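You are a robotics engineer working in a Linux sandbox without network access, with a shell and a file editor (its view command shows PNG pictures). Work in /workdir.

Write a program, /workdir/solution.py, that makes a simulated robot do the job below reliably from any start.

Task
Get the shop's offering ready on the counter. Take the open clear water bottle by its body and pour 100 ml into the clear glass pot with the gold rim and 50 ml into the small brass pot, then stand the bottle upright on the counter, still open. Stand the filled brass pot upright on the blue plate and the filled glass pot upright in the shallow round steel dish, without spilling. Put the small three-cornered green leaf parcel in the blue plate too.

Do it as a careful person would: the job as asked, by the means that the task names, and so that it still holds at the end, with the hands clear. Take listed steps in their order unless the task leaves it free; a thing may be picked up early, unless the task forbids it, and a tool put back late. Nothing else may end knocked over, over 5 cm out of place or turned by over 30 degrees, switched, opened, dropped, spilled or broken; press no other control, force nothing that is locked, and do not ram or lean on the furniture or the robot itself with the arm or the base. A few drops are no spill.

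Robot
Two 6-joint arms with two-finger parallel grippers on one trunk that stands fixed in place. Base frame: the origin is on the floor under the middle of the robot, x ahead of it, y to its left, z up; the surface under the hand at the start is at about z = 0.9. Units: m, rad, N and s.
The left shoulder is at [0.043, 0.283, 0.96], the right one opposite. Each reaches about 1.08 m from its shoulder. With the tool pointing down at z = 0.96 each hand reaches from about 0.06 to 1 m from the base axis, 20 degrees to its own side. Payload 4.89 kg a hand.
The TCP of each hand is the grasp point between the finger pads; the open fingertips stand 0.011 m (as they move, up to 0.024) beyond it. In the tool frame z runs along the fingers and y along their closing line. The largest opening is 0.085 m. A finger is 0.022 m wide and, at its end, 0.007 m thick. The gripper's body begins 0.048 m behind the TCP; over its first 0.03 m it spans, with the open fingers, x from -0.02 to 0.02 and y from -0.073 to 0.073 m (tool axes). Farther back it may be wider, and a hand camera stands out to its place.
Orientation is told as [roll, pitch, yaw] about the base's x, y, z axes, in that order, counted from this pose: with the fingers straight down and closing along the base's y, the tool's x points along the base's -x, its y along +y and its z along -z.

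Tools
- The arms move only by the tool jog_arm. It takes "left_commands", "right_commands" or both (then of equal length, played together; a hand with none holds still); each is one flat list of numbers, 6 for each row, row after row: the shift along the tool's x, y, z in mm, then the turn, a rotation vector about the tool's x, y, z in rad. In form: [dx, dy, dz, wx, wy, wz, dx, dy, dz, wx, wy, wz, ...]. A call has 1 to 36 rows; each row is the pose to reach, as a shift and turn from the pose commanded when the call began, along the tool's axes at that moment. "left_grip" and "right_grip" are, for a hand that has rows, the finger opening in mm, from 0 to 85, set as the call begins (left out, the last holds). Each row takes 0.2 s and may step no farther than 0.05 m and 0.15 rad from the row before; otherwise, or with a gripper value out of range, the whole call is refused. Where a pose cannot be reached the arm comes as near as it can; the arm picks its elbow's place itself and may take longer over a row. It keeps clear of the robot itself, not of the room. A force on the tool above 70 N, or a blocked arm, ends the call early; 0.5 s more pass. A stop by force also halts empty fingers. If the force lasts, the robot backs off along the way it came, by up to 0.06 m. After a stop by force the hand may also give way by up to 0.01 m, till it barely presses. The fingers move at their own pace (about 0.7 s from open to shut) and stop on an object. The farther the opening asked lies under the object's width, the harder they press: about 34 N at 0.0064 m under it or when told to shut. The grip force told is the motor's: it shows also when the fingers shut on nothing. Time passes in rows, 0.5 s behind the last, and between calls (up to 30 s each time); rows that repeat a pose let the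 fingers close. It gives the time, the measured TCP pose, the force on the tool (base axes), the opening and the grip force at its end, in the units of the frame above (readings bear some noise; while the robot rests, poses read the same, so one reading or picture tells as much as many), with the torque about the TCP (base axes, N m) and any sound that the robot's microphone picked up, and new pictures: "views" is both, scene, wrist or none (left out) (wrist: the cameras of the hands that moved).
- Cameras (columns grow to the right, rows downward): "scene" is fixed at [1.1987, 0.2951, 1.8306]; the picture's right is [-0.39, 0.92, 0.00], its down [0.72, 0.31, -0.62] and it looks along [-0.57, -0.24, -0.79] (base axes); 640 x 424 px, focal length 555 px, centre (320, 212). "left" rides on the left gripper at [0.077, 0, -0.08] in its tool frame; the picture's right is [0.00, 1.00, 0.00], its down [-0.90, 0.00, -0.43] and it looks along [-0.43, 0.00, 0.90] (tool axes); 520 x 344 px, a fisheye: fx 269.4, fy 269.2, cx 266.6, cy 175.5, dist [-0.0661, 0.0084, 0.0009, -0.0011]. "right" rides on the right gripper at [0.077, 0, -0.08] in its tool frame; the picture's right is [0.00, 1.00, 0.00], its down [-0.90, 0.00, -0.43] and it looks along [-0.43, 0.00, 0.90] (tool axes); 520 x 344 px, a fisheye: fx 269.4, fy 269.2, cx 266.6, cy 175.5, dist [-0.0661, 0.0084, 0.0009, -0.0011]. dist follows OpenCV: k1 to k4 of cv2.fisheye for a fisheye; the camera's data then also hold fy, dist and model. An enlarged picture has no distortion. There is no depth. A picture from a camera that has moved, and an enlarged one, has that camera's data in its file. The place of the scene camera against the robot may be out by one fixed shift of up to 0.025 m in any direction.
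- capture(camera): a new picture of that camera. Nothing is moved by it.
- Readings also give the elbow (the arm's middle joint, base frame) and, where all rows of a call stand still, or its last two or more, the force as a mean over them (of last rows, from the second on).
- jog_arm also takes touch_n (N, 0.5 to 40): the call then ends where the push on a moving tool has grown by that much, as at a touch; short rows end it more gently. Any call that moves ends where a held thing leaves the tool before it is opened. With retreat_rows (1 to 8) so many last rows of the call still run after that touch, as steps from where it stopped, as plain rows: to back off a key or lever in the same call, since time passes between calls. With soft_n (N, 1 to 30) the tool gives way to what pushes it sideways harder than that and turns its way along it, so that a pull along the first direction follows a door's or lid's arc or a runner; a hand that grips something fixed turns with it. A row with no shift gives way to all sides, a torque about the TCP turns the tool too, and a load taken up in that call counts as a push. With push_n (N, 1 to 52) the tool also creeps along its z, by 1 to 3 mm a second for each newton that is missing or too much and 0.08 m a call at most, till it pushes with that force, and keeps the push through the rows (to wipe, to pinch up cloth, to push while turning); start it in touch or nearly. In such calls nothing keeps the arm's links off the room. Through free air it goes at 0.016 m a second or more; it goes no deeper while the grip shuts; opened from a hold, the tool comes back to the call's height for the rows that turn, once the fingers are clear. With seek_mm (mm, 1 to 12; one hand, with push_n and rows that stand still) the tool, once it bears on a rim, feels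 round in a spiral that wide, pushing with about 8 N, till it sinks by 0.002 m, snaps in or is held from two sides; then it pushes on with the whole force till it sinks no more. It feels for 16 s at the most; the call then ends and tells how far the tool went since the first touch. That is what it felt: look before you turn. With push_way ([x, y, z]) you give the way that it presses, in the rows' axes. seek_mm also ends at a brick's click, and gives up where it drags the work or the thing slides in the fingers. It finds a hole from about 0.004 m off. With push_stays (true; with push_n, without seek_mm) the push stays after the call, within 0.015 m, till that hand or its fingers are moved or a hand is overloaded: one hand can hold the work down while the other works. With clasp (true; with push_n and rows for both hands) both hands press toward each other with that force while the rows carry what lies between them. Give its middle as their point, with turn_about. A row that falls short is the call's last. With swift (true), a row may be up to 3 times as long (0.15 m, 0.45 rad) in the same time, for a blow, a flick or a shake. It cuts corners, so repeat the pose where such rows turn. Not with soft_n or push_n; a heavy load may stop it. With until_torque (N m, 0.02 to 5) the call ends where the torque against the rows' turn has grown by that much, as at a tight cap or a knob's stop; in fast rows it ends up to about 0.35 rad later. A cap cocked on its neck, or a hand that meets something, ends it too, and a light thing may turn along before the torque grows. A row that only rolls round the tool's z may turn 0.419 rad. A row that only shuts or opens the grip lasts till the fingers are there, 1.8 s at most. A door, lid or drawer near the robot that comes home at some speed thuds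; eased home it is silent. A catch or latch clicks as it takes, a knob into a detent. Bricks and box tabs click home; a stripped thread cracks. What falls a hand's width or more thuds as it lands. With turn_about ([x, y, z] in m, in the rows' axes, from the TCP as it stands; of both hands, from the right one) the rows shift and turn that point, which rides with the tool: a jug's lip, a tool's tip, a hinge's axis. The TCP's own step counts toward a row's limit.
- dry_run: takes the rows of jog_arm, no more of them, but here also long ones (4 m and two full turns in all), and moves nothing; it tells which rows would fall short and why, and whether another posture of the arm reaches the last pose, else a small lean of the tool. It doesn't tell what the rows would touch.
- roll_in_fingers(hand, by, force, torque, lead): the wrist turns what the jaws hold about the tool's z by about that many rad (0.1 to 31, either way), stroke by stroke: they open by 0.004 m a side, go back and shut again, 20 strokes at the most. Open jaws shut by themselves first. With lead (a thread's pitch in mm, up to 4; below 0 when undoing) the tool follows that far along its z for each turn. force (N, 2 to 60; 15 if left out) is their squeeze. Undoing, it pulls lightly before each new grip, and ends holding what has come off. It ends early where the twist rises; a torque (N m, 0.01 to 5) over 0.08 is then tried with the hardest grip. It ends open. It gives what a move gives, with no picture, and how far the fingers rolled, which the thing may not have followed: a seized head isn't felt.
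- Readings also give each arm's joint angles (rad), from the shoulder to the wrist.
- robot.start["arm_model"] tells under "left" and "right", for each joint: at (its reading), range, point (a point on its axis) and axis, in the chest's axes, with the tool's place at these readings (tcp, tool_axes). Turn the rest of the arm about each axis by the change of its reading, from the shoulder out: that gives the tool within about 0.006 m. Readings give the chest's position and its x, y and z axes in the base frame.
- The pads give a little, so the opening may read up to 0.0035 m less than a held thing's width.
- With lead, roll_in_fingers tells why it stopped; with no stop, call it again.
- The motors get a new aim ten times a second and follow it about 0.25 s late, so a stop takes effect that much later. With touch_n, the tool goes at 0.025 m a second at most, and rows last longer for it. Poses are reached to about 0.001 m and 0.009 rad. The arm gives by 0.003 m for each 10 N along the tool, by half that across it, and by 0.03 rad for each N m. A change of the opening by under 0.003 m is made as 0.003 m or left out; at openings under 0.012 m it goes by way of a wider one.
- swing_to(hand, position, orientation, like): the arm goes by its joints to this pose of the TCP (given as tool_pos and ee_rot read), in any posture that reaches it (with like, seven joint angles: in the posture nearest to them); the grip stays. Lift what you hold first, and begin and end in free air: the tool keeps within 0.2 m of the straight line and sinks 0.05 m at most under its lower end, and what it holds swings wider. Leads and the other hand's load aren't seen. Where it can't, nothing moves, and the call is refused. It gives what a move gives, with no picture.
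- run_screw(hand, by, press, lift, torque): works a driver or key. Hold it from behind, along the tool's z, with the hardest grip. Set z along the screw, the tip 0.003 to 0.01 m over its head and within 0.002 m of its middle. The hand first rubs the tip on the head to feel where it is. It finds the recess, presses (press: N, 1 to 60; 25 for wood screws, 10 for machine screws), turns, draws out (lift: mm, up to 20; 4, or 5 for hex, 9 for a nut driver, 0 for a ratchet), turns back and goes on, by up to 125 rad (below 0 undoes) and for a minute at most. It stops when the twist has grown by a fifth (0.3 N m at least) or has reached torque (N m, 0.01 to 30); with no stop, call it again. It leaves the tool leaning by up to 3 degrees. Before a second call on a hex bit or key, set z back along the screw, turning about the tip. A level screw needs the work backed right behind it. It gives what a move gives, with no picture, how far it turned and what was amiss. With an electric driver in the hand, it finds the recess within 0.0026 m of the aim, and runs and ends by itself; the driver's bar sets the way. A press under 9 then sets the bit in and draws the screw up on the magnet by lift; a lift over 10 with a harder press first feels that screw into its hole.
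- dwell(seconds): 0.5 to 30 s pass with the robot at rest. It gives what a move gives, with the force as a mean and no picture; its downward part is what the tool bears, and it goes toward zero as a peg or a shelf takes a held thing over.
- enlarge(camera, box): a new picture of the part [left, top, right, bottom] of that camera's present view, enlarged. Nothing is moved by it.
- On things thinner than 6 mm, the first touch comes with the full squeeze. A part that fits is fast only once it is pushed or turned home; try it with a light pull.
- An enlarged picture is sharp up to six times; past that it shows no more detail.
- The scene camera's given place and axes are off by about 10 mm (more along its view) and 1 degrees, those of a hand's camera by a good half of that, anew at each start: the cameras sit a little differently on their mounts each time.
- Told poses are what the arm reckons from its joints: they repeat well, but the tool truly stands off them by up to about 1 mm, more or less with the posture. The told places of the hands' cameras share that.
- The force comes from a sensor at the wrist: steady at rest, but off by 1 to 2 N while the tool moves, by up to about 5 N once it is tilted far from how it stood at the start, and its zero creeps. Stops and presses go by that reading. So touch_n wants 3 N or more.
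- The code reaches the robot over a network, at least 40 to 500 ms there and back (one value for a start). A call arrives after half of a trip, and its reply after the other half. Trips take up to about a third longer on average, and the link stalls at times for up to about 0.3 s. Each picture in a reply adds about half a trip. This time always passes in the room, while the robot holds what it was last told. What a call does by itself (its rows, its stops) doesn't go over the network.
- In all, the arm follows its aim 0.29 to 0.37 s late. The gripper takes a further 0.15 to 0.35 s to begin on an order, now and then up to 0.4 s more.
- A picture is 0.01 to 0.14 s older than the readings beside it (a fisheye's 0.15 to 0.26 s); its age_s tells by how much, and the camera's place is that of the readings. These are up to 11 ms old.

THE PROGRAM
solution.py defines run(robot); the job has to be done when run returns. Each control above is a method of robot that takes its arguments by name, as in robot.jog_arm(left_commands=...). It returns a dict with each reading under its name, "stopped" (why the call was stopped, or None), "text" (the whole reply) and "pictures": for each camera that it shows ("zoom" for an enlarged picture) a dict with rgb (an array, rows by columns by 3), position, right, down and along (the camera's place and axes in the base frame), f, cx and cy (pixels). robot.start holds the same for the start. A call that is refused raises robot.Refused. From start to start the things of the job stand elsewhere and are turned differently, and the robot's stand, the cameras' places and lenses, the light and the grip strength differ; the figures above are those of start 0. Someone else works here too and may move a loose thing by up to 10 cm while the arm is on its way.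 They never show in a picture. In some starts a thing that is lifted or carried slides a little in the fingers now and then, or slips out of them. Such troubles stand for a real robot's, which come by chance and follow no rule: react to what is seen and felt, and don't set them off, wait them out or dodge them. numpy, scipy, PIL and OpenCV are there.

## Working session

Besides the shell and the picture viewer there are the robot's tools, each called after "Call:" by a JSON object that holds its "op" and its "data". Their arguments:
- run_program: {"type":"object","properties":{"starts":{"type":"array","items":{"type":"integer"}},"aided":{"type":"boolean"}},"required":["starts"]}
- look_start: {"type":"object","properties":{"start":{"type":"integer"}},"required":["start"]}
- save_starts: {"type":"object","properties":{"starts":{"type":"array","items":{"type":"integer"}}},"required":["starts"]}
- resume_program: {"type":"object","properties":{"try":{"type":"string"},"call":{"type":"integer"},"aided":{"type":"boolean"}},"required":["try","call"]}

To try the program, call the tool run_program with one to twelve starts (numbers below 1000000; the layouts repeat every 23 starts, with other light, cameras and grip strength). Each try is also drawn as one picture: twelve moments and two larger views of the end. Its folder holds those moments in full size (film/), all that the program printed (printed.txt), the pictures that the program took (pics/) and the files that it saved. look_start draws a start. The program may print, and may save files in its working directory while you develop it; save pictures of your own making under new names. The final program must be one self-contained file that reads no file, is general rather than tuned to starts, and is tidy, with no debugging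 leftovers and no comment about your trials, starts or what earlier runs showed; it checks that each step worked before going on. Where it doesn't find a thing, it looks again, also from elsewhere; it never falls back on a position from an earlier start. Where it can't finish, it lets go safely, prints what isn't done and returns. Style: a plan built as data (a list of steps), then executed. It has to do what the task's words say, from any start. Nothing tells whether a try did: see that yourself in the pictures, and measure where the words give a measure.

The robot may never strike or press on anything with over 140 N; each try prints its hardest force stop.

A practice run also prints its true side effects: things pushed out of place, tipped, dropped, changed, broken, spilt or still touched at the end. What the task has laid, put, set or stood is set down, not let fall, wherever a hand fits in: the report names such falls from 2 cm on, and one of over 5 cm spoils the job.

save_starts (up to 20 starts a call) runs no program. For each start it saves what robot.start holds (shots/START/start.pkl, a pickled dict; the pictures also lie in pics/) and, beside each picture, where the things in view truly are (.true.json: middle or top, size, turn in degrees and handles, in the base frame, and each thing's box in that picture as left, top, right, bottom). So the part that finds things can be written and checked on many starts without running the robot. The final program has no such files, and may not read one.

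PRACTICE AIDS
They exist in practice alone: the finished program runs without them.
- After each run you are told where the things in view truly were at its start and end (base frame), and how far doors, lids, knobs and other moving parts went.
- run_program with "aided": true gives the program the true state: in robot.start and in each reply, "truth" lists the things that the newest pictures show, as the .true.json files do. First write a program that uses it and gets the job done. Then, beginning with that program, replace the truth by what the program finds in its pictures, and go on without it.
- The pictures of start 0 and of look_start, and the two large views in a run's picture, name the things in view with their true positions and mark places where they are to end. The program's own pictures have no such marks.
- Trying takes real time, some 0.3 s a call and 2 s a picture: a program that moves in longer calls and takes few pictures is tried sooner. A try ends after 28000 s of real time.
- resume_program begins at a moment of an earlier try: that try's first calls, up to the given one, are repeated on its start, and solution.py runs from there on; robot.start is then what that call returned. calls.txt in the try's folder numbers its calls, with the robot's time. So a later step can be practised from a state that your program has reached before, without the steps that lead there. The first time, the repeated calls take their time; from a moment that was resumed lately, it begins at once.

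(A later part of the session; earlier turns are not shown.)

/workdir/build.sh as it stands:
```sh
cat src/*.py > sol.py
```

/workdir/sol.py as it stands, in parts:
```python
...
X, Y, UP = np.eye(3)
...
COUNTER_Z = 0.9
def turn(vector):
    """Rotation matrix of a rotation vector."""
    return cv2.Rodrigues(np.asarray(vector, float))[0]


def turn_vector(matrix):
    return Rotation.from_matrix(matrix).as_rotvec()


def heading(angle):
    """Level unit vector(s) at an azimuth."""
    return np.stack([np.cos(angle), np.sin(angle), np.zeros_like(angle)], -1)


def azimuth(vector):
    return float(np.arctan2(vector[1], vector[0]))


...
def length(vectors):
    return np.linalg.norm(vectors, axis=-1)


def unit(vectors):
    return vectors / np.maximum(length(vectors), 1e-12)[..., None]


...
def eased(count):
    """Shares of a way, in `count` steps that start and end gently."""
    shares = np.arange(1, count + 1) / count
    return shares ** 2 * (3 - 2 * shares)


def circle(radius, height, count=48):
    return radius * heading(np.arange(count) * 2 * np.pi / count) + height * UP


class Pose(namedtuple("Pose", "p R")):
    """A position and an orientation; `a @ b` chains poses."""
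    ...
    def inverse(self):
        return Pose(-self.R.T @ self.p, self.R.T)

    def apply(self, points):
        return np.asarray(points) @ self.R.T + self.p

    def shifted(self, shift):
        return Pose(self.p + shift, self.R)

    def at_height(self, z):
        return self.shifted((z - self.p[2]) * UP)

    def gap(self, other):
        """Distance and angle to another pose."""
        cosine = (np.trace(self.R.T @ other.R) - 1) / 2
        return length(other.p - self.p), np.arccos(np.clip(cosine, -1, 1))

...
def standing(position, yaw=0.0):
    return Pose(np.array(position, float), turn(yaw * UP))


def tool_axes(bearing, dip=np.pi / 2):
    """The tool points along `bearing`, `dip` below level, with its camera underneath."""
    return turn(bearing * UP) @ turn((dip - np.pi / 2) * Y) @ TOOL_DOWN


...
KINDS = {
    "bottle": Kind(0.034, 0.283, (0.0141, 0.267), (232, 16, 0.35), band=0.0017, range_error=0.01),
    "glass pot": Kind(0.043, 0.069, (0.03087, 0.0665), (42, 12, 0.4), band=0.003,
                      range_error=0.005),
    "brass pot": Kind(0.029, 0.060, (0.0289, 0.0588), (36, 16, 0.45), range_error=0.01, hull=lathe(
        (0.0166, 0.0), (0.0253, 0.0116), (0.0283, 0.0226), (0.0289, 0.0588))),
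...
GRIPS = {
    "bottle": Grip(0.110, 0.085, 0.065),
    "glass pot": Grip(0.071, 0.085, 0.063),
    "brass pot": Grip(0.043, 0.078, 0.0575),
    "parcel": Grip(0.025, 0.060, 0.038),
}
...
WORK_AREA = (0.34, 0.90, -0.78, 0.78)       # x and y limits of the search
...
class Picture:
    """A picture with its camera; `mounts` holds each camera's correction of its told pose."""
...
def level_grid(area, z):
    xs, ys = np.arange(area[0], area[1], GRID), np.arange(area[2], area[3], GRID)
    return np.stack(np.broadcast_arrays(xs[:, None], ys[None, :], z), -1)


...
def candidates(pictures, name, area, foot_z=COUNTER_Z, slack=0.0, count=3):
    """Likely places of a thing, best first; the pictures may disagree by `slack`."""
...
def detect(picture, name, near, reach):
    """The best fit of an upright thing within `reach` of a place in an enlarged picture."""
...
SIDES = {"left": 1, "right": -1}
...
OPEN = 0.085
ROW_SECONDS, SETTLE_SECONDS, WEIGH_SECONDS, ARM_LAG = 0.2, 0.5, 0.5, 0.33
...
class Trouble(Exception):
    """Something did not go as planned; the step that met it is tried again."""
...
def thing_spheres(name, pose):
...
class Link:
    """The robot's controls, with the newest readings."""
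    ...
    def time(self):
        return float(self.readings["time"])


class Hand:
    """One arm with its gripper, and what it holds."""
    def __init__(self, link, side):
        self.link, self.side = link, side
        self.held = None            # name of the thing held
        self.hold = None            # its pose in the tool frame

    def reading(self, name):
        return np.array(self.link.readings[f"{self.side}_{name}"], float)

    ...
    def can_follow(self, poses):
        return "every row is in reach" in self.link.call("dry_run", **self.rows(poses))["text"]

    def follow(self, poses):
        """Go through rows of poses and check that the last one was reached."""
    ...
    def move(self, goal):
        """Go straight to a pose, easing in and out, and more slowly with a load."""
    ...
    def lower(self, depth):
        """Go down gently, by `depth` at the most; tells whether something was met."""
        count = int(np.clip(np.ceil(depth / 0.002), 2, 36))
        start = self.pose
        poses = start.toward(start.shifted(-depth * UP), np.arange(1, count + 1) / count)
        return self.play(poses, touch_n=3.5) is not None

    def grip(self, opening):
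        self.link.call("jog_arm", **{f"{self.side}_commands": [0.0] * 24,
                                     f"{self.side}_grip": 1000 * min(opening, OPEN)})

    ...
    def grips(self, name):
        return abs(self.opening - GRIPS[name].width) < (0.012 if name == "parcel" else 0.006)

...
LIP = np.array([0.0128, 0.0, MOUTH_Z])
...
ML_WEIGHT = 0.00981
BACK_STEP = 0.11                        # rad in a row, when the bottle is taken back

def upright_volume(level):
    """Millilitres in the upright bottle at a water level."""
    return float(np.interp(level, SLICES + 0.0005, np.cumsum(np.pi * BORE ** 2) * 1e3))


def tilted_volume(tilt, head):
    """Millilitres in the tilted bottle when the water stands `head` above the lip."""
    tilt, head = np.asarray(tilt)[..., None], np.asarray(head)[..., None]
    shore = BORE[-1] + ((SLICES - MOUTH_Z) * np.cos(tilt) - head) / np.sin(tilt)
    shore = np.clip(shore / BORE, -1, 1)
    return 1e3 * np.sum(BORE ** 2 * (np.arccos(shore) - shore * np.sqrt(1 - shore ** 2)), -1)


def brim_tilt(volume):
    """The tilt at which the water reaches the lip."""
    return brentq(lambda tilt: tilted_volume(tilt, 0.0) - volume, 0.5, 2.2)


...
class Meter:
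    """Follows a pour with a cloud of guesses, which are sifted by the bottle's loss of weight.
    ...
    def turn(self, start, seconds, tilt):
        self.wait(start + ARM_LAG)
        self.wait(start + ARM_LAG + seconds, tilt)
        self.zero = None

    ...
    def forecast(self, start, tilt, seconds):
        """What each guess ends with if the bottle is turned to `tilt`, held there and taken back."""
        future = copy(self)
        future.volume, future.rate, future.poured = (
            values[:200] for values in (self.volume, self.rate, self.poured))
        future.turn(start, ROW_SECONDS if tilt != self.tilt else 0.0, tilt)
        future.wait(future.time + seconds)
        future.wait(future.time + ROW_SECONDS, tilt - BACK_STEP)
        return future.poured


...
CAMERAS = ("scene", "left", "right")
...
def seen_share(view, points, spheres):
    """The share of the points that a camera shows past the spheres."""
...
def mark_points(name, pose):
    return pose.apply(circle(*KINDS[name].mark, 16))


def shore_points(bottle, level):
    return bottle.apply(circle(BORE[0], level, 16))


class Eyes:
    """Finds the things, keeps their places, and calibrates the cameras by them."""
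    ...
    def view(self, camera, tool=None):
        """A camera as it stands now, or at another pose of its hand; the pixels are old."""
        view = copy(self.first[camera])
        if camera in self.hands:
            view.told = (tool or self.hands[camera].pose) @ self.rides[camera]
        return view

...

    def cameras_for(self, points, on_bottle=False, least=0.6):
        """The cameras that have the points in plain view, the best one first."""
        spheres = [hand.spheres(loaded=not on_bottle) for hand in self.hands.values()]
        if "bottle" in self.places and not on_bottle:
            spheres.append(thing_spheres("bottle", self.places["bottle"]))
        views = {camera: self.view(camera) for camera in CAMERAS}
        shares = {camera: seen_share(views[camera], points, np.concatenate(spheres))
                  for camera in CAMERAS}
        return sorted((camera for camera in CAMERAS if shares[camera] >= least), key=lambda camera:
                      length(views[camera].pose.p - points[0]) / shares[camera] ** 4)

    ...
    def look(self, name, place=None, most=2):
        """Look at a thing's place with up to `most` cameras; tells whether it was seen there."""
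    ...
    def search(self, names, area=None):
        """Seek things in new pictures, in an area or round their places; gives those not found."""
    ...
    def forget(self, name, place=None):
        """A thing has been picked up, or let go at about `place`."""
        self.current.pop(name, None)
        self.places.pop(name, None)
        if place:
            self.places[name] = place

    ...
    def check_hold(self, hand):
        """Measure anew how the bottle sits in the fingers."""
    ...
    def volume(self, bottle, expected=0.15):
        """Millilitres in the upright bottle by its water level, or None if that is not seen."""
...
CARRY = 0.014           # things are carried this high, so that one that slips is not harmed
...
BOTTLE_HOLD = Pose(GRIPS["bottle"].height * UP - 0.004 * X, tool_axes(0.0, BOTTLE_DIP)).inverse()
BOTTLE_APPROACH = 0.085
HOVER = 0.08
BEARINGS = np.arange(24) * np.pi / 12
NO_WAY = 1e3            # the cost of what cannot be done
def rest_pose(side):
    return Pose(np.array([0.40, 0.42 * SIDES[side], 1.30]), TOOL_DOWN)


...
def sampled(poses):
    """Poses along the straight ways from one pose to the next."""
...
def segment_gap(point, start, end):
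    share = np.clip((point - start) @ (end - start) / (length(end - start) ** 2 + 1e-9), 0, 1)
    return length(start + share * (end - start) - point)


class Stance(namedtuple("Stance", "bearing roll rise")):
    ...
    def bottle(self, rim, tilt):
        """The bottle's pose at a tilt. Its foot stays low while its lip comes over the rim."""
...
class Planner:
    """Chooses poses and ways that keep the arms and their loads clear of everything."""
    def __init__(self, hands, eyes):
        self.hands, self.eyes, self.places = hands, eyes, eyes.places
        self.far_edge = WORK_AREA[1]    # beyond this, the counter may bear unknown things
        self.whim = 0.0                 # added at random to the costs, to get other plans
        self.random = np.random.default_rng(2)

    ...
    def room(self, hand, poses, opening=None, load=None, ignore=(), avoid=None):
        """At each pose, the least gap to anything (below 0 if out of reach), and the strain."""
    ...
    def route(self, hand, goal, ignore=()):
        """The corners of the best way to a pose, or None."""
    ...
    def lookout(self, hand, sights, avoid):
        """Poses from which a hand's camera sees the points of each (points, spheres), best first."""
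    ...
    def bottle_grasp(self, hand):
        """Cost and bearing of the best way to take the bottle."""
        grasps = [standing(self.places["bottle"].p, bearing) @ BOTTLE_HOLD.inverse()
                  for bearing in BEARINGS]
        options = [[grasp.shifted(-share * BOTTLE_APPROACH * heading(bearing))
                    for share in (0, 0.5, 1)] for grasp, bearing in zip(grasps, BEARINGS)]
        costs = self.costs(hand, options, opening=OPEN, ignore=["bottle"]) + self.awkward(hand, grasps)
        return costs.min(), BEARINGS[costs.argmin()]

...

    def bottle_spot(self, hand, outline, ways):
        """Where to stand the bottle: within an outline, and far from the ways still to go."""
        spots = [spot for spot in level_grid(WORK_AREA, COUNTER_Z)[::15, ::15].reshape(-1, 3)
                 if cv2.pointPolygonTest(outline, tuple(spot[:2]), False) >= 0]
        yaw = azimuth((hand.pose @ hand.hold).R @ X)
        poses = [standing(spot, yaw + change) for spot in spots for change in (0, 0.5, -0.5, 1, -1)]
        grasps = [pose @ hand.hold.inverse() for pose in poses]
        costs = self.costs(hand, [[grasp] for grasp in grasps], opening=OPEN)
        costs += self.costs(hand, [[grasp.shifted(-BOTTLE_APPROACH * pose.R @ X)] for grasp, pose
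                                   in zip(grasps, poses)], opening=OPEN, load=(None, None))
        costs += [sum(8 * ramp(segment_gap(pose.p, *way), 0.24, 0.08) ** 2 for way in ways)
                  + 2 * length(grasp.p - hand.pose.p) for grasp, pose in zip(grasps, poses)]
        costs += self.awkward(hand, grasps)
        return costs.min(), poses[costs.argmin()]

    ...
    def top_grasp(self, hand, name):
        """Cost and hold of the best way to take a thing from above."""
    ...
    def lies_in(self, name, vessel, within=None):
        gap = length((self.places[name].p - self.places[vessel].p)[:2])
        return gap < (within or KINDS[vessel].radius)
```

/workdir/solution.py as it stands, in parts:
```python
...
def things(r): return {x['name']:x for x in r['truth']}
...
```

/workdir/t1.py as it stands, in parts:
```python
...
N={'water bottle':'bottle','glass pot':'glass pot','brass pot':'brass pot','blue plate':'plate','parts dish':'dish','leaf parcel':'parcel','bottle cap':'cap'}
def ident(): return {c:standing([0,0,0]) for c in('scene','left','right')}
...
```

```bash
cd /workdir && python3 - <<'EOF'
s=open('src/g_planner.py').read()
s=s.replace("HOVER = 0.08","HOVER = 0.055")
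a=s.index('    def bottle_spot('); b=s.index('        yaw = azimuth((hand.pose @ hand.hold).R @ X)')
s=s[:a]+'''    def mark_counter(self):
        """Take the part of the counter that the things span for free of other things."""
        feet = np.concatenate([place.apply(circle(KINDS[name].radius / 2, 0, 12))
                               for name, place in self.places.items() if name != "parcel"])
        self.outline = cv2.convexHull(feet[:, :2].astype(np.float32))
        self.far_edge = max(place.p[0] for place in self.places.values()) + 0.04

    def bottle_spot(self, hand, ways):
        """Cost and pose of the best place to stand the bottle, far from the ways still to go."""
        spots = [spot for spot in level_grid(WORK_AREA, COUNTER_Z)[::12, ::12].reshape(-1, 3)
                 if cv2.pointPolygonTest(self.outline, tuple(spot[:2]), True) > 0.02]
        spots.append(hand.origin.p)
'''+s[b:]
s=s.replace("        self.whim = 0.0 ","        self.outline = None             # of what is surely the counter\n        self.whim = 0.0 ")
open('src/g_planner.py','w').write(s)
s=open('src/d_arms.py').read()
s=s.replace('''        self.hold = None            # its pose in the tool frame
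''','''        self.hold = None            # its pose in the tool frame
        self.origin = None          # where it was taken from
''')
open('src/d_arms.py','w').write(s)
s=open('src/e_water.py').read()
s=s.replace("future.turn(start, ROW_SECONDS if tilt != self.tilt else 0.0, tilt)","future.turn(start, 2 * ROW_SECONDS if tilt != self.tilt else 0.0, tilt)")
s+='''
    def next_tilt(self, start, wanted):
        """The greatest tilt that gives a calm stream and leaves time to weigh before stopping."""
        tilt = self.tilt
        while (np.mean(self.volume) - tilted_volume(tilt, 0.0) < CALM_EXCESS and np.quantile(
                self.forecast(start, tilt + 0.002, BLIND_SECONDS), 0.95) < wanted + 2):
            tilt += 0.002
        return tilt

    def rows_left(self, start, wanted, most=30):
        """For how many more rows the bottle is to be held as it is."""
        future = self.forecasts(start, most)
        return int(np.argmin(np.abs(future - wanted)))
'''
a=s.index('    def rows_left(')
s=s[:a]+'''    def rows_left(self, start, wanted, most=25):
        """For how many more rows the bottle is to be held as it is; `most` stands for longer."""
        ends = [np.mean(self.forecast(start, self.tilt, 0.0))]
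        while ends[-1] < wanted and len(ends) <= most:
            ends.append(np.mean(self.forecast(start, self.tilt, len(ends) * ROW_SECONDS)))
        return int(np.argmin(np.abs(np.array(ends) - wanted) - 1e-6 * np.arange(len(ends))))
'''
s=s.replace("BACK_STEP = 0.11 ","CALM_EXCESS = 90.0                      # ml above the lip\nBLIND_SECONDS = 3.5                     # from a tilt to the earliest stop that rests on weighing\nBACK_STEP = 0.11 ")
open('src/e_water.py','w').write(s)
EOF
cat > src/h_job.py <<'EOF'


# ---------------------------------------------------------------------------------------------
# The job
# ---------------------------------------------------------------------------------------------

MEASURES = {"glass pot": 100.0, "brass pot": 50.0}
VESSELS = {"brass pot": "plate", "glass pot": "dish", "parcel": "plate"}
SHORTFALL = 4.0         # ml; a pour that is shorter than this is topped up
STILL = 0.005           # a thing that is seen this close to its place has not been moved

# The left hand's poses for finding the things: x, y, z, bearing and dip; the right hand mirrors them.
SURVEY = [(0.53, 0.24, 1.34, 0.0, np.pi / 2), (0.60, 0.42, 1.29, -1.5, 1.4),
          (0.45, 0.50, 1.30, 0.0, np.pi / 2), (0.62, 0.16, 1.32, 0.8, np.pi / 2)]


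class Job:
    """The steps of the job. Each can be run again after a trouble, and checks its own result."""

    def __init__(self, robot):
        self.link = Link(robot)
        self.hands = {side: Hand(self.link, side) for side in SIDES}
        self.eyes = Eyes(self.link, self.hands)
        self.planner = Planner(self.hands, self.eyes)
        self.places = self.eyes.places
        self.volume = None
        self.poured = dict.fromkeys(MEASURES, 0.0)

    # Moving and looking

    def holder(self, name):
        return next((hand for hand in self.hands.values() if hand.held == name), None)

    def go(self, hand, goal):
        """Take a hand to a pose; if the other one is in the way, it makes room."""
        if hand.pose.gap(goal)[0] < 0.01 and hand.pose.gap(goal)[1] < 0.05:
            return hand.move(goal)
        corners = self.planner.route(hand, goal)
        other = self.planner.other(hand)
        if corners is None and not other.held:
            for corner in self.planner.route(other, rest_pose(other.side)) or []:
                other.move(corner)
            corners = self.planner.route(hand, goal)
        if corners is None:
            raise Trouble(f"there is no free way for the {hand.side} hand")
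        for corner in corners:
            hand.move(corner)

    def rest(self, hand):
        self.go(hand, rest_pose(hand.side))

    def watch(self, hand, sights, avoid):
        """Put a free hand where its camera has these sights, clear of the spheres to avoid."""
        for pose in self.planner.lookout(hand, sights, avoid):
            corners = self.planner.route(hand, pose)
            if corners:
                for corner in corners:
                    hand.move(corner)
                return
        self.rest(hand)

    def find(self, name):
        """See where a thing is now: at its place, round about, from elsewhere, or anywhere."""
        eyes = self.eyes
        if eyes.look(name) or not eyes.search([name]):
            return
        free = [hand for hand in self.hands.values() if not hand.held]
        for hand in sorted(free, key=lambda hand: -hand.pose.p[2]):
            others = self.planner.other(hand).spheres()
            blockers = eyes.blockers(name == "bottle", but=hand)
            self.watch(hand, [(mark_points(name, self.places[name]), blockers)], others)
            if eyes.look(name) or not eyes.search([name]) or not eyes.search([name], WORK_AREA):
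                return
        raise Trouble(f"the {name} is not to be found")

    def stayed(self, name, hand):
        """Look at a thing; tells whether it and the hand are still as they were planned for."""
        place, tool = self.places[name], hand.pose
        self.find(name)
        distance, angle = place.gap(self.places[name])
        return distance < STILL and angle < 0.15 and tool.gap(hand.pose)[0] < STILL

    def glance(self, start, goal):
        """Look again at the things along a way, as far as they are in view."""
        for name, place in list(self.places.items()):
            near = segment_gap(place.p, start * [1, 1, 0] + place.p[2] * UP,
                               goal * [1, 1, 0] + place.p[2] * UP) < 0.2 + KINDS[name].radius
            if (near and self.eyes.cameras_for(mark_points(name, place), name == "bottle")
                    and not self.eyes.look(name, most=1)):
                self.eyes.search([name])

    # Taking and letting go

    def choose(self, options, what):
        cost, choice = min(options, key=lambda option: option[0])
        if cost >= NO_WAY:
            raise Trouble(f"no way was found to {what}")
        return choice

    def seize(self, hand, name, hold):
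        """Shut the fingers on a thing and lift it a little."""
        hand.grip(0.0)
        if not hand.grips(name):
            raise Trouble(f"the fingers did not get the {name}")
        hand.held, hand.hold, hand.origin = name, hold, self.places[name]
        self.eyes.forget(name)
        self.go_up(hand, hand.origin.p[2])
        if not hand.grips(name):
            raise Trouble(f"the {name} slipped")

    def go_up(self, hand, over):
        hand.move(self.carrying(hand, (hand.pose @ hand.hold).at_height(over)))

    def carrying(self, hand, place):
        """The tool's pose with its load just above a place."""
        droop = 0.008 if hand.held == "parcel" else 0.0
        return place.shifted((CARRY + droop) * UP) @ hand.hold.inverse()

    def set_down(self, hand, place):
        """Lower the load by touch onto a place below it, let go and draw back."""
        name = hand.held
        hand.move(self.carrying(hand, place))
        if not hand.lower(CARRY + 0.02) or not hand.grips(name):
            raise Trouble(f"the {name} did not come to stand")
        landed = (hand.pose @ hand.hold).at_height(place.p[2])
        hand.grip(GRIPS[name].opening)
        hand.held = None
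        self.eyes.forget(name, landed)
        self.draw_back(hand)

    def draw_back(self, hand):
        """Take the open fingers away from what stands between them."""
        tool = hand.pose
        ahead = tool.R @ UP
        shift = 0.07 * UP if ahead[2] < -0.8 else -BOTTLE_APPROACH * unit(ahead * [1, 1, 0])
        hand.move(tool.shifted(shift))

    def recover(self):
        """After a trouble: note what has been lost, and free the empty hands."""
        for hand in self.hands.values():
            if hand.held and not hand.grips(hand.held):
                fallen = hand.pose @ hand.hold
                self.eyes.forget(hand.held, standing(fallen.at_height(COUNTER_Z).p))
                hand.held = None
            if not hand.held and hand.pose.p[2] < COUNTER_Z + 0.14:
                hand.grip(OPEN)
                self.draw_back(hand)

    def give_up(self):
        """Set down what is held where it was taken from, and take the hands away."""
        for hand in self.hands.values():
            if hand.held == "bottle":
                self.stand_bottle()
            elif hand.held:
                self.go(hand, self.carrying(hand, hand.origin))
                self.set_down(hand, hand.origin)
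        for hand in self.hands.values():
            self.rest(hand)

    # The bottle

    def take_bottle(self):
        """Take the bottle with the hand that is best placed for the pours still to do."""
        planner = self.planner
        self.find("bottle")
        self.volume = self.eyes.volume(self.places["bottle"])
        if self.volume is None:
            hand = self.hands["left" if self.places["bottle"].p[1] > 0 else "right"]
            self.watch(hand, [(shore_points(self.places["bottle"], 0.15), self.eyes.blockers(True, hand))],
                       planner.other(hand).spheres())
            raise Trouble("the water level is not to be seen")
        due = {pot: MEASURES[pot] - self.poured[pot] for pot in MEASURES}
        due = [(pot, amount) for pot, amount in due.items() if amount > SHORTFALL]
        options = []
        for hand in self.hands.values():
            costs = [planner.stance(hand, BOTTLE_HOLD, pot, self.volume, amount)[0] for pot, amount in due]
            options.append((planner.bottle_grasp(hand)[0] + costs[0] + min(sum(costs[1:]), 8), hand))
        hand = self.choose(options, "pour")
        self.rest(planner.other(hand))
        hand.grip(OPEN)
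        for _ in range(4):
            bearing = self.choose([planner.bottle_grasp(hand)], "take the bottle")
            grasp = standing(self.places["bottle"].p, bearing) @ BOTTLE_HOLD.inverse()
            self.go(hand, grasp.shifted(-BOTTLE_APPROACH * heading(bearing)))
            if self.stayed("bottle", hand):
                hand.move(standing(self.places["bottle"].p, bearing) @ BOTTLE_HOLD.inverse())
                self.seize(hand, "bottle", BOTTLE_HOLD)
                return hand
        raise Trouble("the bottle does not stay in its place")

    def gauge(self, hand, bottle):
        """Hold the bottle at an upright pose; gives the millilitres in it, or None."""
        hand.move(bottle @ hand.hold.inverse())
        self.eyes.check_hold(hand)
        hand.move(bottle @ hand.hold.inverse())
        return self.eyes.volume(hand.pose @ hand.hold, np.interp(
            self.volume, [upright_volume(0.05), upright_volume(0.2)], [0.05, 0.2]))

    def rim(self, pot):
        return self.places[pot].p + KINDS[pot].height * UP

    def face(self, hand, pot, amount):
        """Bring the upright bottle before a pot, with the other hand's camera on both."""
        other = self.planner.other(hand)
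        for _ in range(4):
            self.find(pot)
            self.glance(hand.pose.p, self.places[pot].p)
            cost, stance = self.planner.stance(hand, hand.hold, pot, self.volume, amount)
            if cost >= NO_WAY:
                self.stand_bottle()
                raise Trouble(f"the {hand.side} hand cannot pour into the {pot}")
            brim = brim_tilt(self.volume)
            bottles = [stance.bottle(self.rim(pot), tilt) for tilt in np.linspace(0, brim + 0.1, 9)]
            tools = [bottle @ hand.hold.inverse() for bottle in bottles]
            upright, tilted = (hand.spheres([tools[i]], loaded=False) for i in (0, -1))
            sights = [(mark_points("bottle", bottles[0]), upright),
                      (shore_points(bottles[0], 0.15), upright),
                      (mark_points("bottle", bottles[-1]), tilted),
                      (mark_points(pot, self.places[pot]), hand.spheres([tools[-1]]))]
            self.watch(other, sights, hand.spheres(sampled([hand.pose, tools[0]])[::4] + tools))
            if self.stayed(pot, hand):
                self.go(hand, tools[0])
                if not hand.can_follow(tools):
                    raise Trouble(f"the {hand.side} arm cannot tilt the bottle there")
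                if self.stayed(pot, hand):
                    return stance
        raise Trouble(f"the {pot} does not stay in its place")

    def tilt(self, hand, stance, rim, goal):
        """Turn the bottle along a stance, from its present tilt to another."""
        start = np.arccos(np.clip((hand.pose @ hand.hold).R[2, 2], -1, 1))
        tilts = start + (goal - start) * np.r_[eased(int(abs(goal - start) / 0.065) + 2), 1.0]
        hand.follow([stance.bottle(rim, tilt) @ hand.hold.inverse() for tilt in tilts])

    def aim(self, hand, stance, pot, rim, tilt):
        """With the lip above the pot, see the two again and set it right; gives the rim aimed at."""
        for _ in range(4):
            self.eyes.check_hold(hand)
            if not self.eyes.look(pot) or length(self.rim(pot) - rim) > 0.015:
                raise Trouble(f"the {pot} is no longer under the bottle")
            rim = self.rim(pot)
            goal = stance.bottle(rim, tilt)
            miss = length(goal.apply(LIP) - (hand.pose @ hand.hold).apply(LIP))
            hand.move(goal @ hand.hold.inverse())
            if miss < 0.004:
                return rim
        raise Trouble("the bottle keeps sliding in the fingers")

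    def meter_out(self, hand, stance, rim, meter, wanted):
        """Tilt, hold still and weigh until the wanted amount is about to be reached; tilt back."""
        def play(tilts):
            stopped = hand.play([stance.bottle(rim, tilt) @ hand.hold.inverse() if tilt else hand.pose
                                 for tilt in tilts])
            if stopped:
                raise Trouble(stopped)
            return self.link.time - SETTLE_SECONDS - len(tilts) * ROW_SECONDS

        delays, since, rows = [], -np.inf, 0
        for _ in range(60):
            before = self.link.time
            force = hand.weigh()
            delays.append(self.link.time - before - WEIGH_SECONDS)
            meter.weigh(self.link.time - WEIGH_SECONDS / 2, force)
            start = self.link.time + np.median(delays)
            rows = meter.rows_left(start, wanted)
            if rows * ROW_SECONDS < WEIGH_SECONDS + np.median(delays) + 0.2:
                break
            if rows * ROW_SECONDS > 4 and self.link.time - since > 3.5:
                tilt = meter.next_tilt(start, wanted)
                if tilt > meter.tilt + 0.003:
                    meter.turn(play([(meter.tilt + tilt) / 2, tilt]), 2 * ROW_SECONDS, tilt)
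                    since = self.link.time
        back = meter.tilt - BACK_STEP * np.array([1, 2, 2.5, 2.5, 2.5])
        meter.turn(play([None] * rows + list(back)) + rows * ROW_SECONDS, ROW_SECONDS, back[0])

    def pour(self, pot):
        """Pour a pot's measure; the water level in the bottle tells whether it is complete."""
        hand = self.holder("bottle")
        if hand and hand.hold.gap(BOTTLE_HOLD)[1] > 0.2:
            self.stand_bottle()
        hand = self.holder("bottle") or self.take_bottle()
        stance = self.face(hand, pot, MEASURES[pot] - self.poured[pot])
        rim = self.rim(pot)
        upright = stance.bottle(rim, 0.0)
        before = self.gauge(hand, upright)
        bias, doubt = 0.0, 22.0
        for _ in range(3):
            self.volume = before or self.volume
            ready = brim_tilt(self.volume + bias) - 0.065
            meter = Meter(self.volume + bias, doubt, ready, self.link.time)
            try:
                self.tilt(hand, stance, rim, ready)
                rim = self.aim(hand, stance, pot, rim, ready)
                meter.time = self.link.time
                self.meter_out(hand, stance, rim, meter, MEASURES[pot] - self.poured[pot] - 0.5)
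            finally:
                weighed = float(np.mean(meter.poured))
                self.poured[pot] += weighed
                self.volume -= weighed
                if hand.grips("bottle"):
                    self.tilt(hand, stance, rim, 0.0)
            after = self.gauge(hand, upright)
            if before and after and abs(before - after - weighed) < 25:
                self.poured[pot] += 0.6 * (before - after - weighed)
            if self.poured[pot] > MEASURES[pot] - SHORTFALL:
                return
            bias, doubt, before = np.mean(meter.volume) - self.volume, 10.0, after
        raise Trouble(f"the {pot} holds only {self.poured[pot]:.0f} ml")

    def stand_bottle(self):
        hand = self.holder("bottle")
        if hand:
            self.glance(hand.pose.p, hand.origin.p)
            ways = [(self.places[name].p, self.places[vessel].p) for name, vessel in VESSELS.items()]
            spot = self.choose([self.planner.bottle_spot(hand, ways)], "stand the bottle")
            self.rest(self.planner.other(hand))
            self.go(hand, self.carrying(hand, spot))
            self.eyes.check_hold(hand)
            self.set_down(hand, spot)
        self.find("bottle")

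    # The pots and the parcel

    def take(self, name):
        """Take a thing from above, with the hand that is best placed to bring it to its vessel."""
        planner = self.planner
        self.find(VESSELS[name])
        for _ in range(4):
            options = []
            for hand in self.hands.values():
                cost, hold = planner.top_grasp(hand, name)
                options.append((cost + planner.seat(hand, name, hold, VESSELS[name])[0], (hand, hold)))
            hand, hold = self.choose(options, f"take the {name}")
            self.rest(planner.other(hand))
            self.go(hand, (self.places[name] @ hold.inverse()).shifted(HOVER * UP))
            hand.grip(GRIPS[name].opening)
            if self.stayed(name, hand):
                grasp = self.places[name] @ hold.inverse()
                hand.move(grasp.shifted(HOVER * UP))
                if hand.lower(HOVER) and hand.pose.p[2] > grasp.p[2] + 0.004:
                    raise Trouble(f"the fingers met something above the {name}")
                self.seize(hand, name, hold)
                return hand
        raise Trouble(f"the {name} does not stay in its place")

    def bring(self, hand, name):
        """Carry a thing low to its vessel and over the rim; gives the seat that it hangs over."""
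        vessel = VESSELS[name]
        reach = KINDS[vessel].radius + KINDS[name].radius + 0.02
        for _ in range(4):
            centre, load = self.places[vessel].p, hand.pose @ hand.hold
            self.glance(load.p, centre)
            seat = self.choose([self.planner.seat(hand, name, hand.hold, vessel)], f"set the {name} down")
            away = (load.p - centre) * [1, 1, 0]
            gate = self.carrying(hand, Pose(centre + reach * unit(away), seat.R))
            if length(away) > reach + 0.03 and self.planner.room(hand, [gate])[0][0] > 0.008:
                self.go(hand, gate)
            if length(self.places[vessel].p - centre) < STILL and self.stayed(vessel, hand):
                self.go(hand, self.carrying(hand, seat.at_height(COUNTER_Z + KINDS[vessel].height)))
                if self.eyes.cameras_for(mark_points(vessel, self.places[vessel])):
                    self.eyes.look(vessel, most=1) or self.eyes.search([vessel])
                if length(self.places[vessel].p - centre) < STILL:
                    return seat
        raise Trouble(f"the {vessel} does not stay in its place")

    def is_put(self, name):
        vessel = VESSELS[name]
        self.find(name)
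        return self.planner.lies_in(name, vessel, 0.02 if vessel == "dish" else 0.07)

    def put(self, name):
        if self.holder(name) or not self.is_put(name):
            hand = self.holder(name) or self.take(name)
            self.set_down(hand, self.bring(hand, name))
            if not self.is_put(name):
                raise Trouble(f"the {name} is not in the {VESSELS[name]}")

    # First and last

    def survey(self):
        """Find all the things from above; seeing them from several sides calibrates the cameras."""
        for hand in self.hands.values():
            hand.move(hand.pose.at_height(SURVEY[0][2]))
        for index, (x, y, z, bearing, dip) in enumerate(SURVEY):
            for side, sign in SIDES.items():
                self.go(self.hands[side], Pose(np.array([x, sign * y, z]), tool_axes(sign * bearing, dip)))
            unseen = [name for name in KINDS if name not in self.places or not self.eyes.look(name, most=3)]
            if unseen:
                self.eyes.search(unseen, WORK_AREA)
            missing = [name for name in KINDS if name not in self.places and name != "cap"]
            if index and not missing:
                self.eyes.tolerance = 0.004
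                return self.planner.mark_counter()
        raise Trouble("not found: " + ", ".join(missing))

    def finish(self):
        """Take the hands away and see that everything is still as it should be."""
        for name in VESSELS:
            for hand in self.hands.values():
                if not hand.held:
                    self.rest(hand)
            self.put(name)
        self.find("bottle")
        for hand in self.hands.values():
            self.rest(hand)


Step = namedtuple("Step", "title action arguments", defaults=[()])
PLAN = [
    Step("find the things", Job.survey),
    Step("pour 100 ml into the glass pot", Job.pour, ["glass pot"]),
    Step("pour 50 ml into the brass pot", Job.pour, ["brass pot"]),
    Step("stand the bottle on the counter", Job.stand_bottle),
    Step("stand the brass pot on the plate", Job.put, ["brass pot"]),
    Step("stand the glass pot in the dish", Job.put, ["glass pot"]),
    Step("put the parcel in the plate", Job.put, ["parcel"]),
    Step("clear the hands and check the offering", Job.finish),
]
ATTEMPTS = 5


def carry_out(job, step):
    """Run a step, again with other choices after each trouble; tells whether it worked."""
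    for attempt in range(ATTEMPTS):
        job.planner.whim = 0.6 * attempt
        try:
            if attempt:
                job.recover()
            step.action(job, *step.arguments)
            return True
        except Trouble as trouble:
            print(f"{step.title}: {trouble}")
    return False


def run(robot):
    job = Job(robot)
    for index, step in enumerate(PLAN):
        if not carry_out(job, step):
            carry_out(job, Step("let go", lambda job: (job.recover(), job.give_up())))
            print("Not done: " + "; ".join(later.title for later in PLAN[index:]))
            return
    print("Done: " + ", ".join(f"{job.poured[pot]:.0f} ml in the {pot}" for pot in MEASURES))
EOF
python3 - <<'EOF'
s=open('/workdir/src/f_eyes.py').read()
a=s.index('    def cameras_for('); b=s.index('        views = {camera')
s=s[:a]+'''    def blockers(self, on_bottle=False, but=None):
        """Spheres over what may hide a thing; the bottle does not hide itself."""
        spheres = [hand.spheres(loaded=not on_bottle) for hand in self.hands.values() if hand is not but]
        if "bottle" in self.places and not on_bottle:
            spheres.append(thing_spheres("bottle", self.places["bottle"]))
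        return np.concatenate(spheres)

    def cameras_for(self, points, on_bottle=False, least=0.6):
        """The cameras that have the points in plain view, the best one first."""
        spheres = self.blockers(on_bottle)
'''+s[b:]
s=s.replace("seen_share(views[camera], points, np.concatenate(spheres))\n                  for camera in CAMERAS}","seen_share(views[camera], points, spheres) for camera in CAMERAS}")
open('/workdir/src/f_eyes.py','w').write(s)
EOF
cat > x_debug.py <<'EOF'


# ---- development wrapper (not part of the final program) ----
import pickle, traceback, time as _time
TRUE = {'water bottle':'bottle','glass pot':'glass pot','brass pot':'brass pot','blue plate':'plate','parts dish':'dish','leaf parcel':'parcel','bottle cap':'cap'}
LOG = []; JOB = []; LINES = []
def say(*a):
    LINES.append(f"{JOB[0].link.time:6.1f} " + ' '.join(str(x) for x in a))
def truth(name):
    for t in JOB[0].link.readings.get('truth') or []:
        if TRUE.get(t['name']) == name: return t
def wrap(cls, name, after):
    f = getattr(cls, name)
    def g(self, *a, **k):
        r = f(self, *a, **k); after(self, r, *a, **k); return r
    setattr(cls, name, g)
def _call(self, r, control, **a):
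    LOG.append(('call', control, a, {k: v for k, v in r.items() if k not in ('pictures',)}))
    if control == 'dry_run' and 'every row' not in r['text']: say('DRY', r['text'][:230].replace('\n', ' | '))
    elif r.get('stopped') and 'touch_n' not in a: say('STOP', r['stopped'])
wrap(Link, 'call', _call)
_sighting = Eyes.sighting
def sighting(self, picture, name, fit, expected):
    r = _sighting(self, picture, name, fit, expected)
    seen, due = picture.pose.inverse().apply([fit.pose.apply(KINDS[name].middle), expected])
    say('  see', name, picture.camera, f'q{fit.quality:.2f} dr{1e3*(length(seen)-length(due)):.0f}', np.round(expected, 3), '' if r else 'REJECT', f'#{sum(e[0]=="call" for e in LOG)}')
    LOG.append(('sight', name, picture.camera, fit.quality, r is not None)); return r
Eyes.sighting = sighting
def _record(self, r, name, *a):
    t = truth(name)
    if t and name != 'parcel': say('  at', name, 'err', np.round(1e3 * (self.places[name].p[:2] - t['centre'][:2]), 1))
wrap(Eyes, 'record', _record)
wrap(Eyes, 'search', lambda s, r, names, area=None: say('SEARCH', names, 'missing', r))
def _hold(self, r, hand):
    d = BOTTLE_HOLD.inverse() @ hand.hold; t = truth('bottle'); b = hand.pose @ hand.hold
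    say('  hold turn', np.degrees(turn_vector(d.R))[1].round(2), 'ring', (1e3 * (d.apply([0, 0, .267]) - [0, 0, .267])).round(1), 'w', hand.opening, *(('err', (1e3 * (b.apply([0, 0, .1415]) - t['centre'])).round(1), round(np.degrees(np.arccos(min(1, b.R[2, 2]))), 1), t['tilt']) if t else ()))
wrap(Eyes, 'check_hold', _hold)
_level = water_level
def water_level(picture, bottle):
    r = _level(picture, bottle); say('  level', picture.camera, np.round(r, 4), round(upright_volume(r[0]), 1), f'#{sum(e[0]=="call" for e in LOG)}'); LOG.append(('level', picture.camera, r)); return r
wrap(Eyes, 'volume', lambda s, r, *a: (say('VOLUME', r), LOG.append(('volume', r))))
wrap(Meter, '__init__', lambda s, r, *a: LOG.append(('meter', a)))
_weigh, _turn = Meter.weigh, Meter.turn
def weigh(self, t, f):
    _weigh(self, t, f); LOG.append(('weigh', t, f)); say(f'  weigh {f:.2f} poured {self.poured.mean():.1f}+-{self.poured.std():.1f} excess {self.volume.mean()-tilted_volume(self.tilt,0.):.0f}+-{self.volume.std():.0f}')
def mturn(self, start, seconds, tilt):
    _turn(self, start, seconds, tilt)
    if len(self.poured) > 500: LOG.append(('turn', start, seconds, tilt)); say(f'  turn {np.degrees(tilt):.2f} poured {self.poured.mean():.1f}+-{self.poured.std():.1f}')
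Meter.weigh, Meter.turn = weigh, mturn
wrap(Job, 'face', lambda s, r, hand, pot, amount: say('STANCE', hand.side, pot, np.degrees(r[:2]).round(0), r.rise))
wrap(Job, 'seize', lambda s, r, hand, name, hold: say('SEIZED', hand.side, name, hand.opening, hand.reading('grip_force')))
wrap(Hand, 'lower', lambda s, r, depth: say('  lower', r, s.pose.p.round(4)))
wrap(Planner, 'route', lambda s, r, hand, goal, **k: say('  route', hand.side, goal.p.round(2), r and (len(r), round(max(c.p[2] for c in r), 3))))
wrap(Job, '__init__', lambda s, r, robot: JOB.append(s))
_carry = carry_out
def carry_out(job, step):
    say('STEP', step.title); r = _carry(job, step); say('POURED', job.poured) if 'pour' in step.title else 0
    return r and step.title != globals().get('LAST')
_print = print
def print(*a): say('PRINT', *a); _print(*a)
_run = run
def run(robot):
    try: _run(robot)
    except Exception: say(traceback.format_exc()); _print('CRASH', traceback.format_exc()[-400:])
    open('log.txt', 'w').write('\n'.join(LINES) + '\n'); pickle.dump(LOG, open('log.pkl', 'wb'))
EOF
sh build.sh && cat sol.py x_debug.py > solution.py && python3 -c "import solution" && python3 - <<'EOF'
from t1 import *
import time
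views,M=pickle.load(open('views.pkl','rb'))
# qualities of each model on pictures of each thing, and coarse ranks
from collections import defaultdict
Q=defaultdict(list)
for v in views[::2]:
    p=Picture(v['pic'].camera,v['pic'].data,M[v['i']])
    for n in KINDS:
        if n==v['n'] or (n,v['n']) in (('dish','plate'),('glass pot','brass pot'),('brass pot','glass pot'),('dish','glass pot'),('glass pot','dish'),('cap','plate'),('dish','parcel'),('brass pot','parcel'),('dish','brass pot')):
            Q[n,v['n']].append(detect(p,n,v['t'],.04).quality)
for k,q in sorted(Q.items()): print(k,len(q),np.round(np.quantile(q,[0,.1,.5,.9,1]),2))
R=defaultdict(list)
for f in sorted(glob.glob('runs/006*/log.pkl')):
    l=pickle.load(open(f,'rb')); m=ident()
    pics=[Picture(e['cam'],e['pic'],m) for e in l if not e['name'] and e['tag'] in 'sa']; T={}
    for e in l: T.update(e['truth'])
    for tn,n in N.items():
        if tn in T:
            t=time.time(); c=candidates(pics,n,WORK_AREA,slack=.01,count=4); d=[length(p[:2]-T[tn]['centre'][:2]) for p in c]
            R[n].append(f'{int(np.argmin(d))}:{1e3*min(d):.0f}' if c else None)
print(len(pics),time.time()-t)
for n in R: print(n,*R[n])
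EOF
```

```text
('bottle', 'bottle') 19 [0.52 0.88 0.96 1.   1.  ]
('brass pot', 'brass pot') 20 [0.   0.83 0.94 0.98 1.  ]
('brass pot', 'glass pot') 20 [0.   0.1  0.33 0.48 0.52]
('brass pot', 'parcel') 15 [0.   0.   0.   0.05 0.15]
('cap', 'plate') 10 [0. 0. 0. 0. 0.]
('dish', 'brass pot') 20 [0.1  0.14 0.23 0.33 0.38]
('dish', 'dish') 10 [0.65 0.66 0.78 0.92 0.97]
('dish', 'glass pot') 20 [0.13 0.2  0.27 0.34 0.38]
('dish', 'parcel') 15 [0.08 0.1  0.13 0.21 0.31]
('dish', 'plate') 10 [0. 0. 0. 0. 0.]
('glass pot', 'brass pot') 20 [0.   0.   0.03 0.14 0.39]
('glass pot', 'dish') 10 [0. 0. 0. 0. 0.]
('glass pot', 'glass pot') 20 [0.19 0.89 0.99 1.   1.  ]
('parcel', 'parcel') 15 [0.77 0.81 0.94 0.99 1.  ]
('plate', 'plate') 10 [0.65 0.78 1.   1.   1.  ]
2 0.27376651763916016
bottle 0:7 0:7 0:7 0:6 0:9 0:4 0:9 0:6 0:6 0:9
glass pot 0:4 0:4 0:11 0:3 0:9 0:8 0:12 0:9 0:13 0:3
brass pot 0:12 0:6 0:4 0:3 0:9 0:14 0:13 0:9 0:2 0:8
plate 0:9 0:7 0:4 0:6 0:6 0:14 0:5 0:10 0:6 0:6
dish 0:7 0:7 0:13 0:15 0:22 0:2 0:27 0:10 0:14 0:4
parcel 0:7 0:3 0:9 0:8 0:4 0:16 0:5 0:1 0:8 0:3
cap 0:7 0:4
```

Call:
{"op": "run_program", "data": {"starts": [23], "aided": true}}

```text
start 23: the program ran to its end; ended at 209 s after 244 calls; force stops 0; side effects: none; picture: runs/009_start23/film.png
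truly, at the start (base frame, m): water bottle middle [0.647, 0.05, 1.041], turned -74.0 degrees; glass pot middle [0.683, -0.223, 0.934], turned 20.0 degrees; brass pot middle [0.74, 0.186, 0.93], turned 148.0 degrees; counter top top [0.823, 0.05, 0.9], turned -90.0 degrees; blue plate middle [0.714, 0.422, 0.913], turned -95.0 degrees; parts dish middle [0.668, -0.387, 0.911], turned -117.0 degrees; leaf parcel middle [0.533, 0.241, 0.91], turned 128.0 degrees
truly, at the end (base frame, m): water bottle middle [0.675, -0.013, 1.041], turned -79.0 degrees; glass pot middle [0.683, -0.223, 0.934], turned 20.0 degrees; brass pot middle [0.74, 0.186, 0.93], turned 148.0 degrees; counter top top [0.823, 0.05, 0.9], turned -90.0 degrees; blue plate middle [0.714, 0.422, 0.913], turned -95.0 degrees; parts dish middle [0.668, -0.387, 0.911], turned -117.0 degrees; leaf parcel middle [0.533, 0.241, 0.91], turned 128.0 degrees
truly, parts that move: medium silver reel rotor turns from 0 (shut) to 360 (open) degrees: -0 at the start, -0 to -0 on the way, -0 at the end; large silver reel bail turns from 0 (shut) to 118 (open) degrees: -0 at the start, -0 to -0 on the way, -0 at the end; large silver reel rotor turns from 0 (shut) to 360 (open) degrees: 0 at the start, 0 to 0 on the way, 0 at the end; medium silver reel anti-reverse switch turns from -22 (shut) to 22 (open) degrees: -22 at the start, -22 to -22 on the way, -22 at the end
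pour 100 ml into the glass pot: the neck of the held bottle is not to be seen
pour 100 ml into the glass pot: the neck of the held bottle is not to be seen
pour 100 ml into the glass pot: the neck of the held bottle is not to be seen
pour 100 ml into the glass pot: the neck of the held bottle is not to be seen
pour 100 ml into the glass pot: the neck of the held bottle is not to be seen
Not done: pour 100 ml into the glass pot; pour 50 ml into the brass pot; stand the bottle on the counter; stand the brass pot on the plate; stand the glass pot in the dish; put the parcel in the plate; clear the hands and check the offering
```

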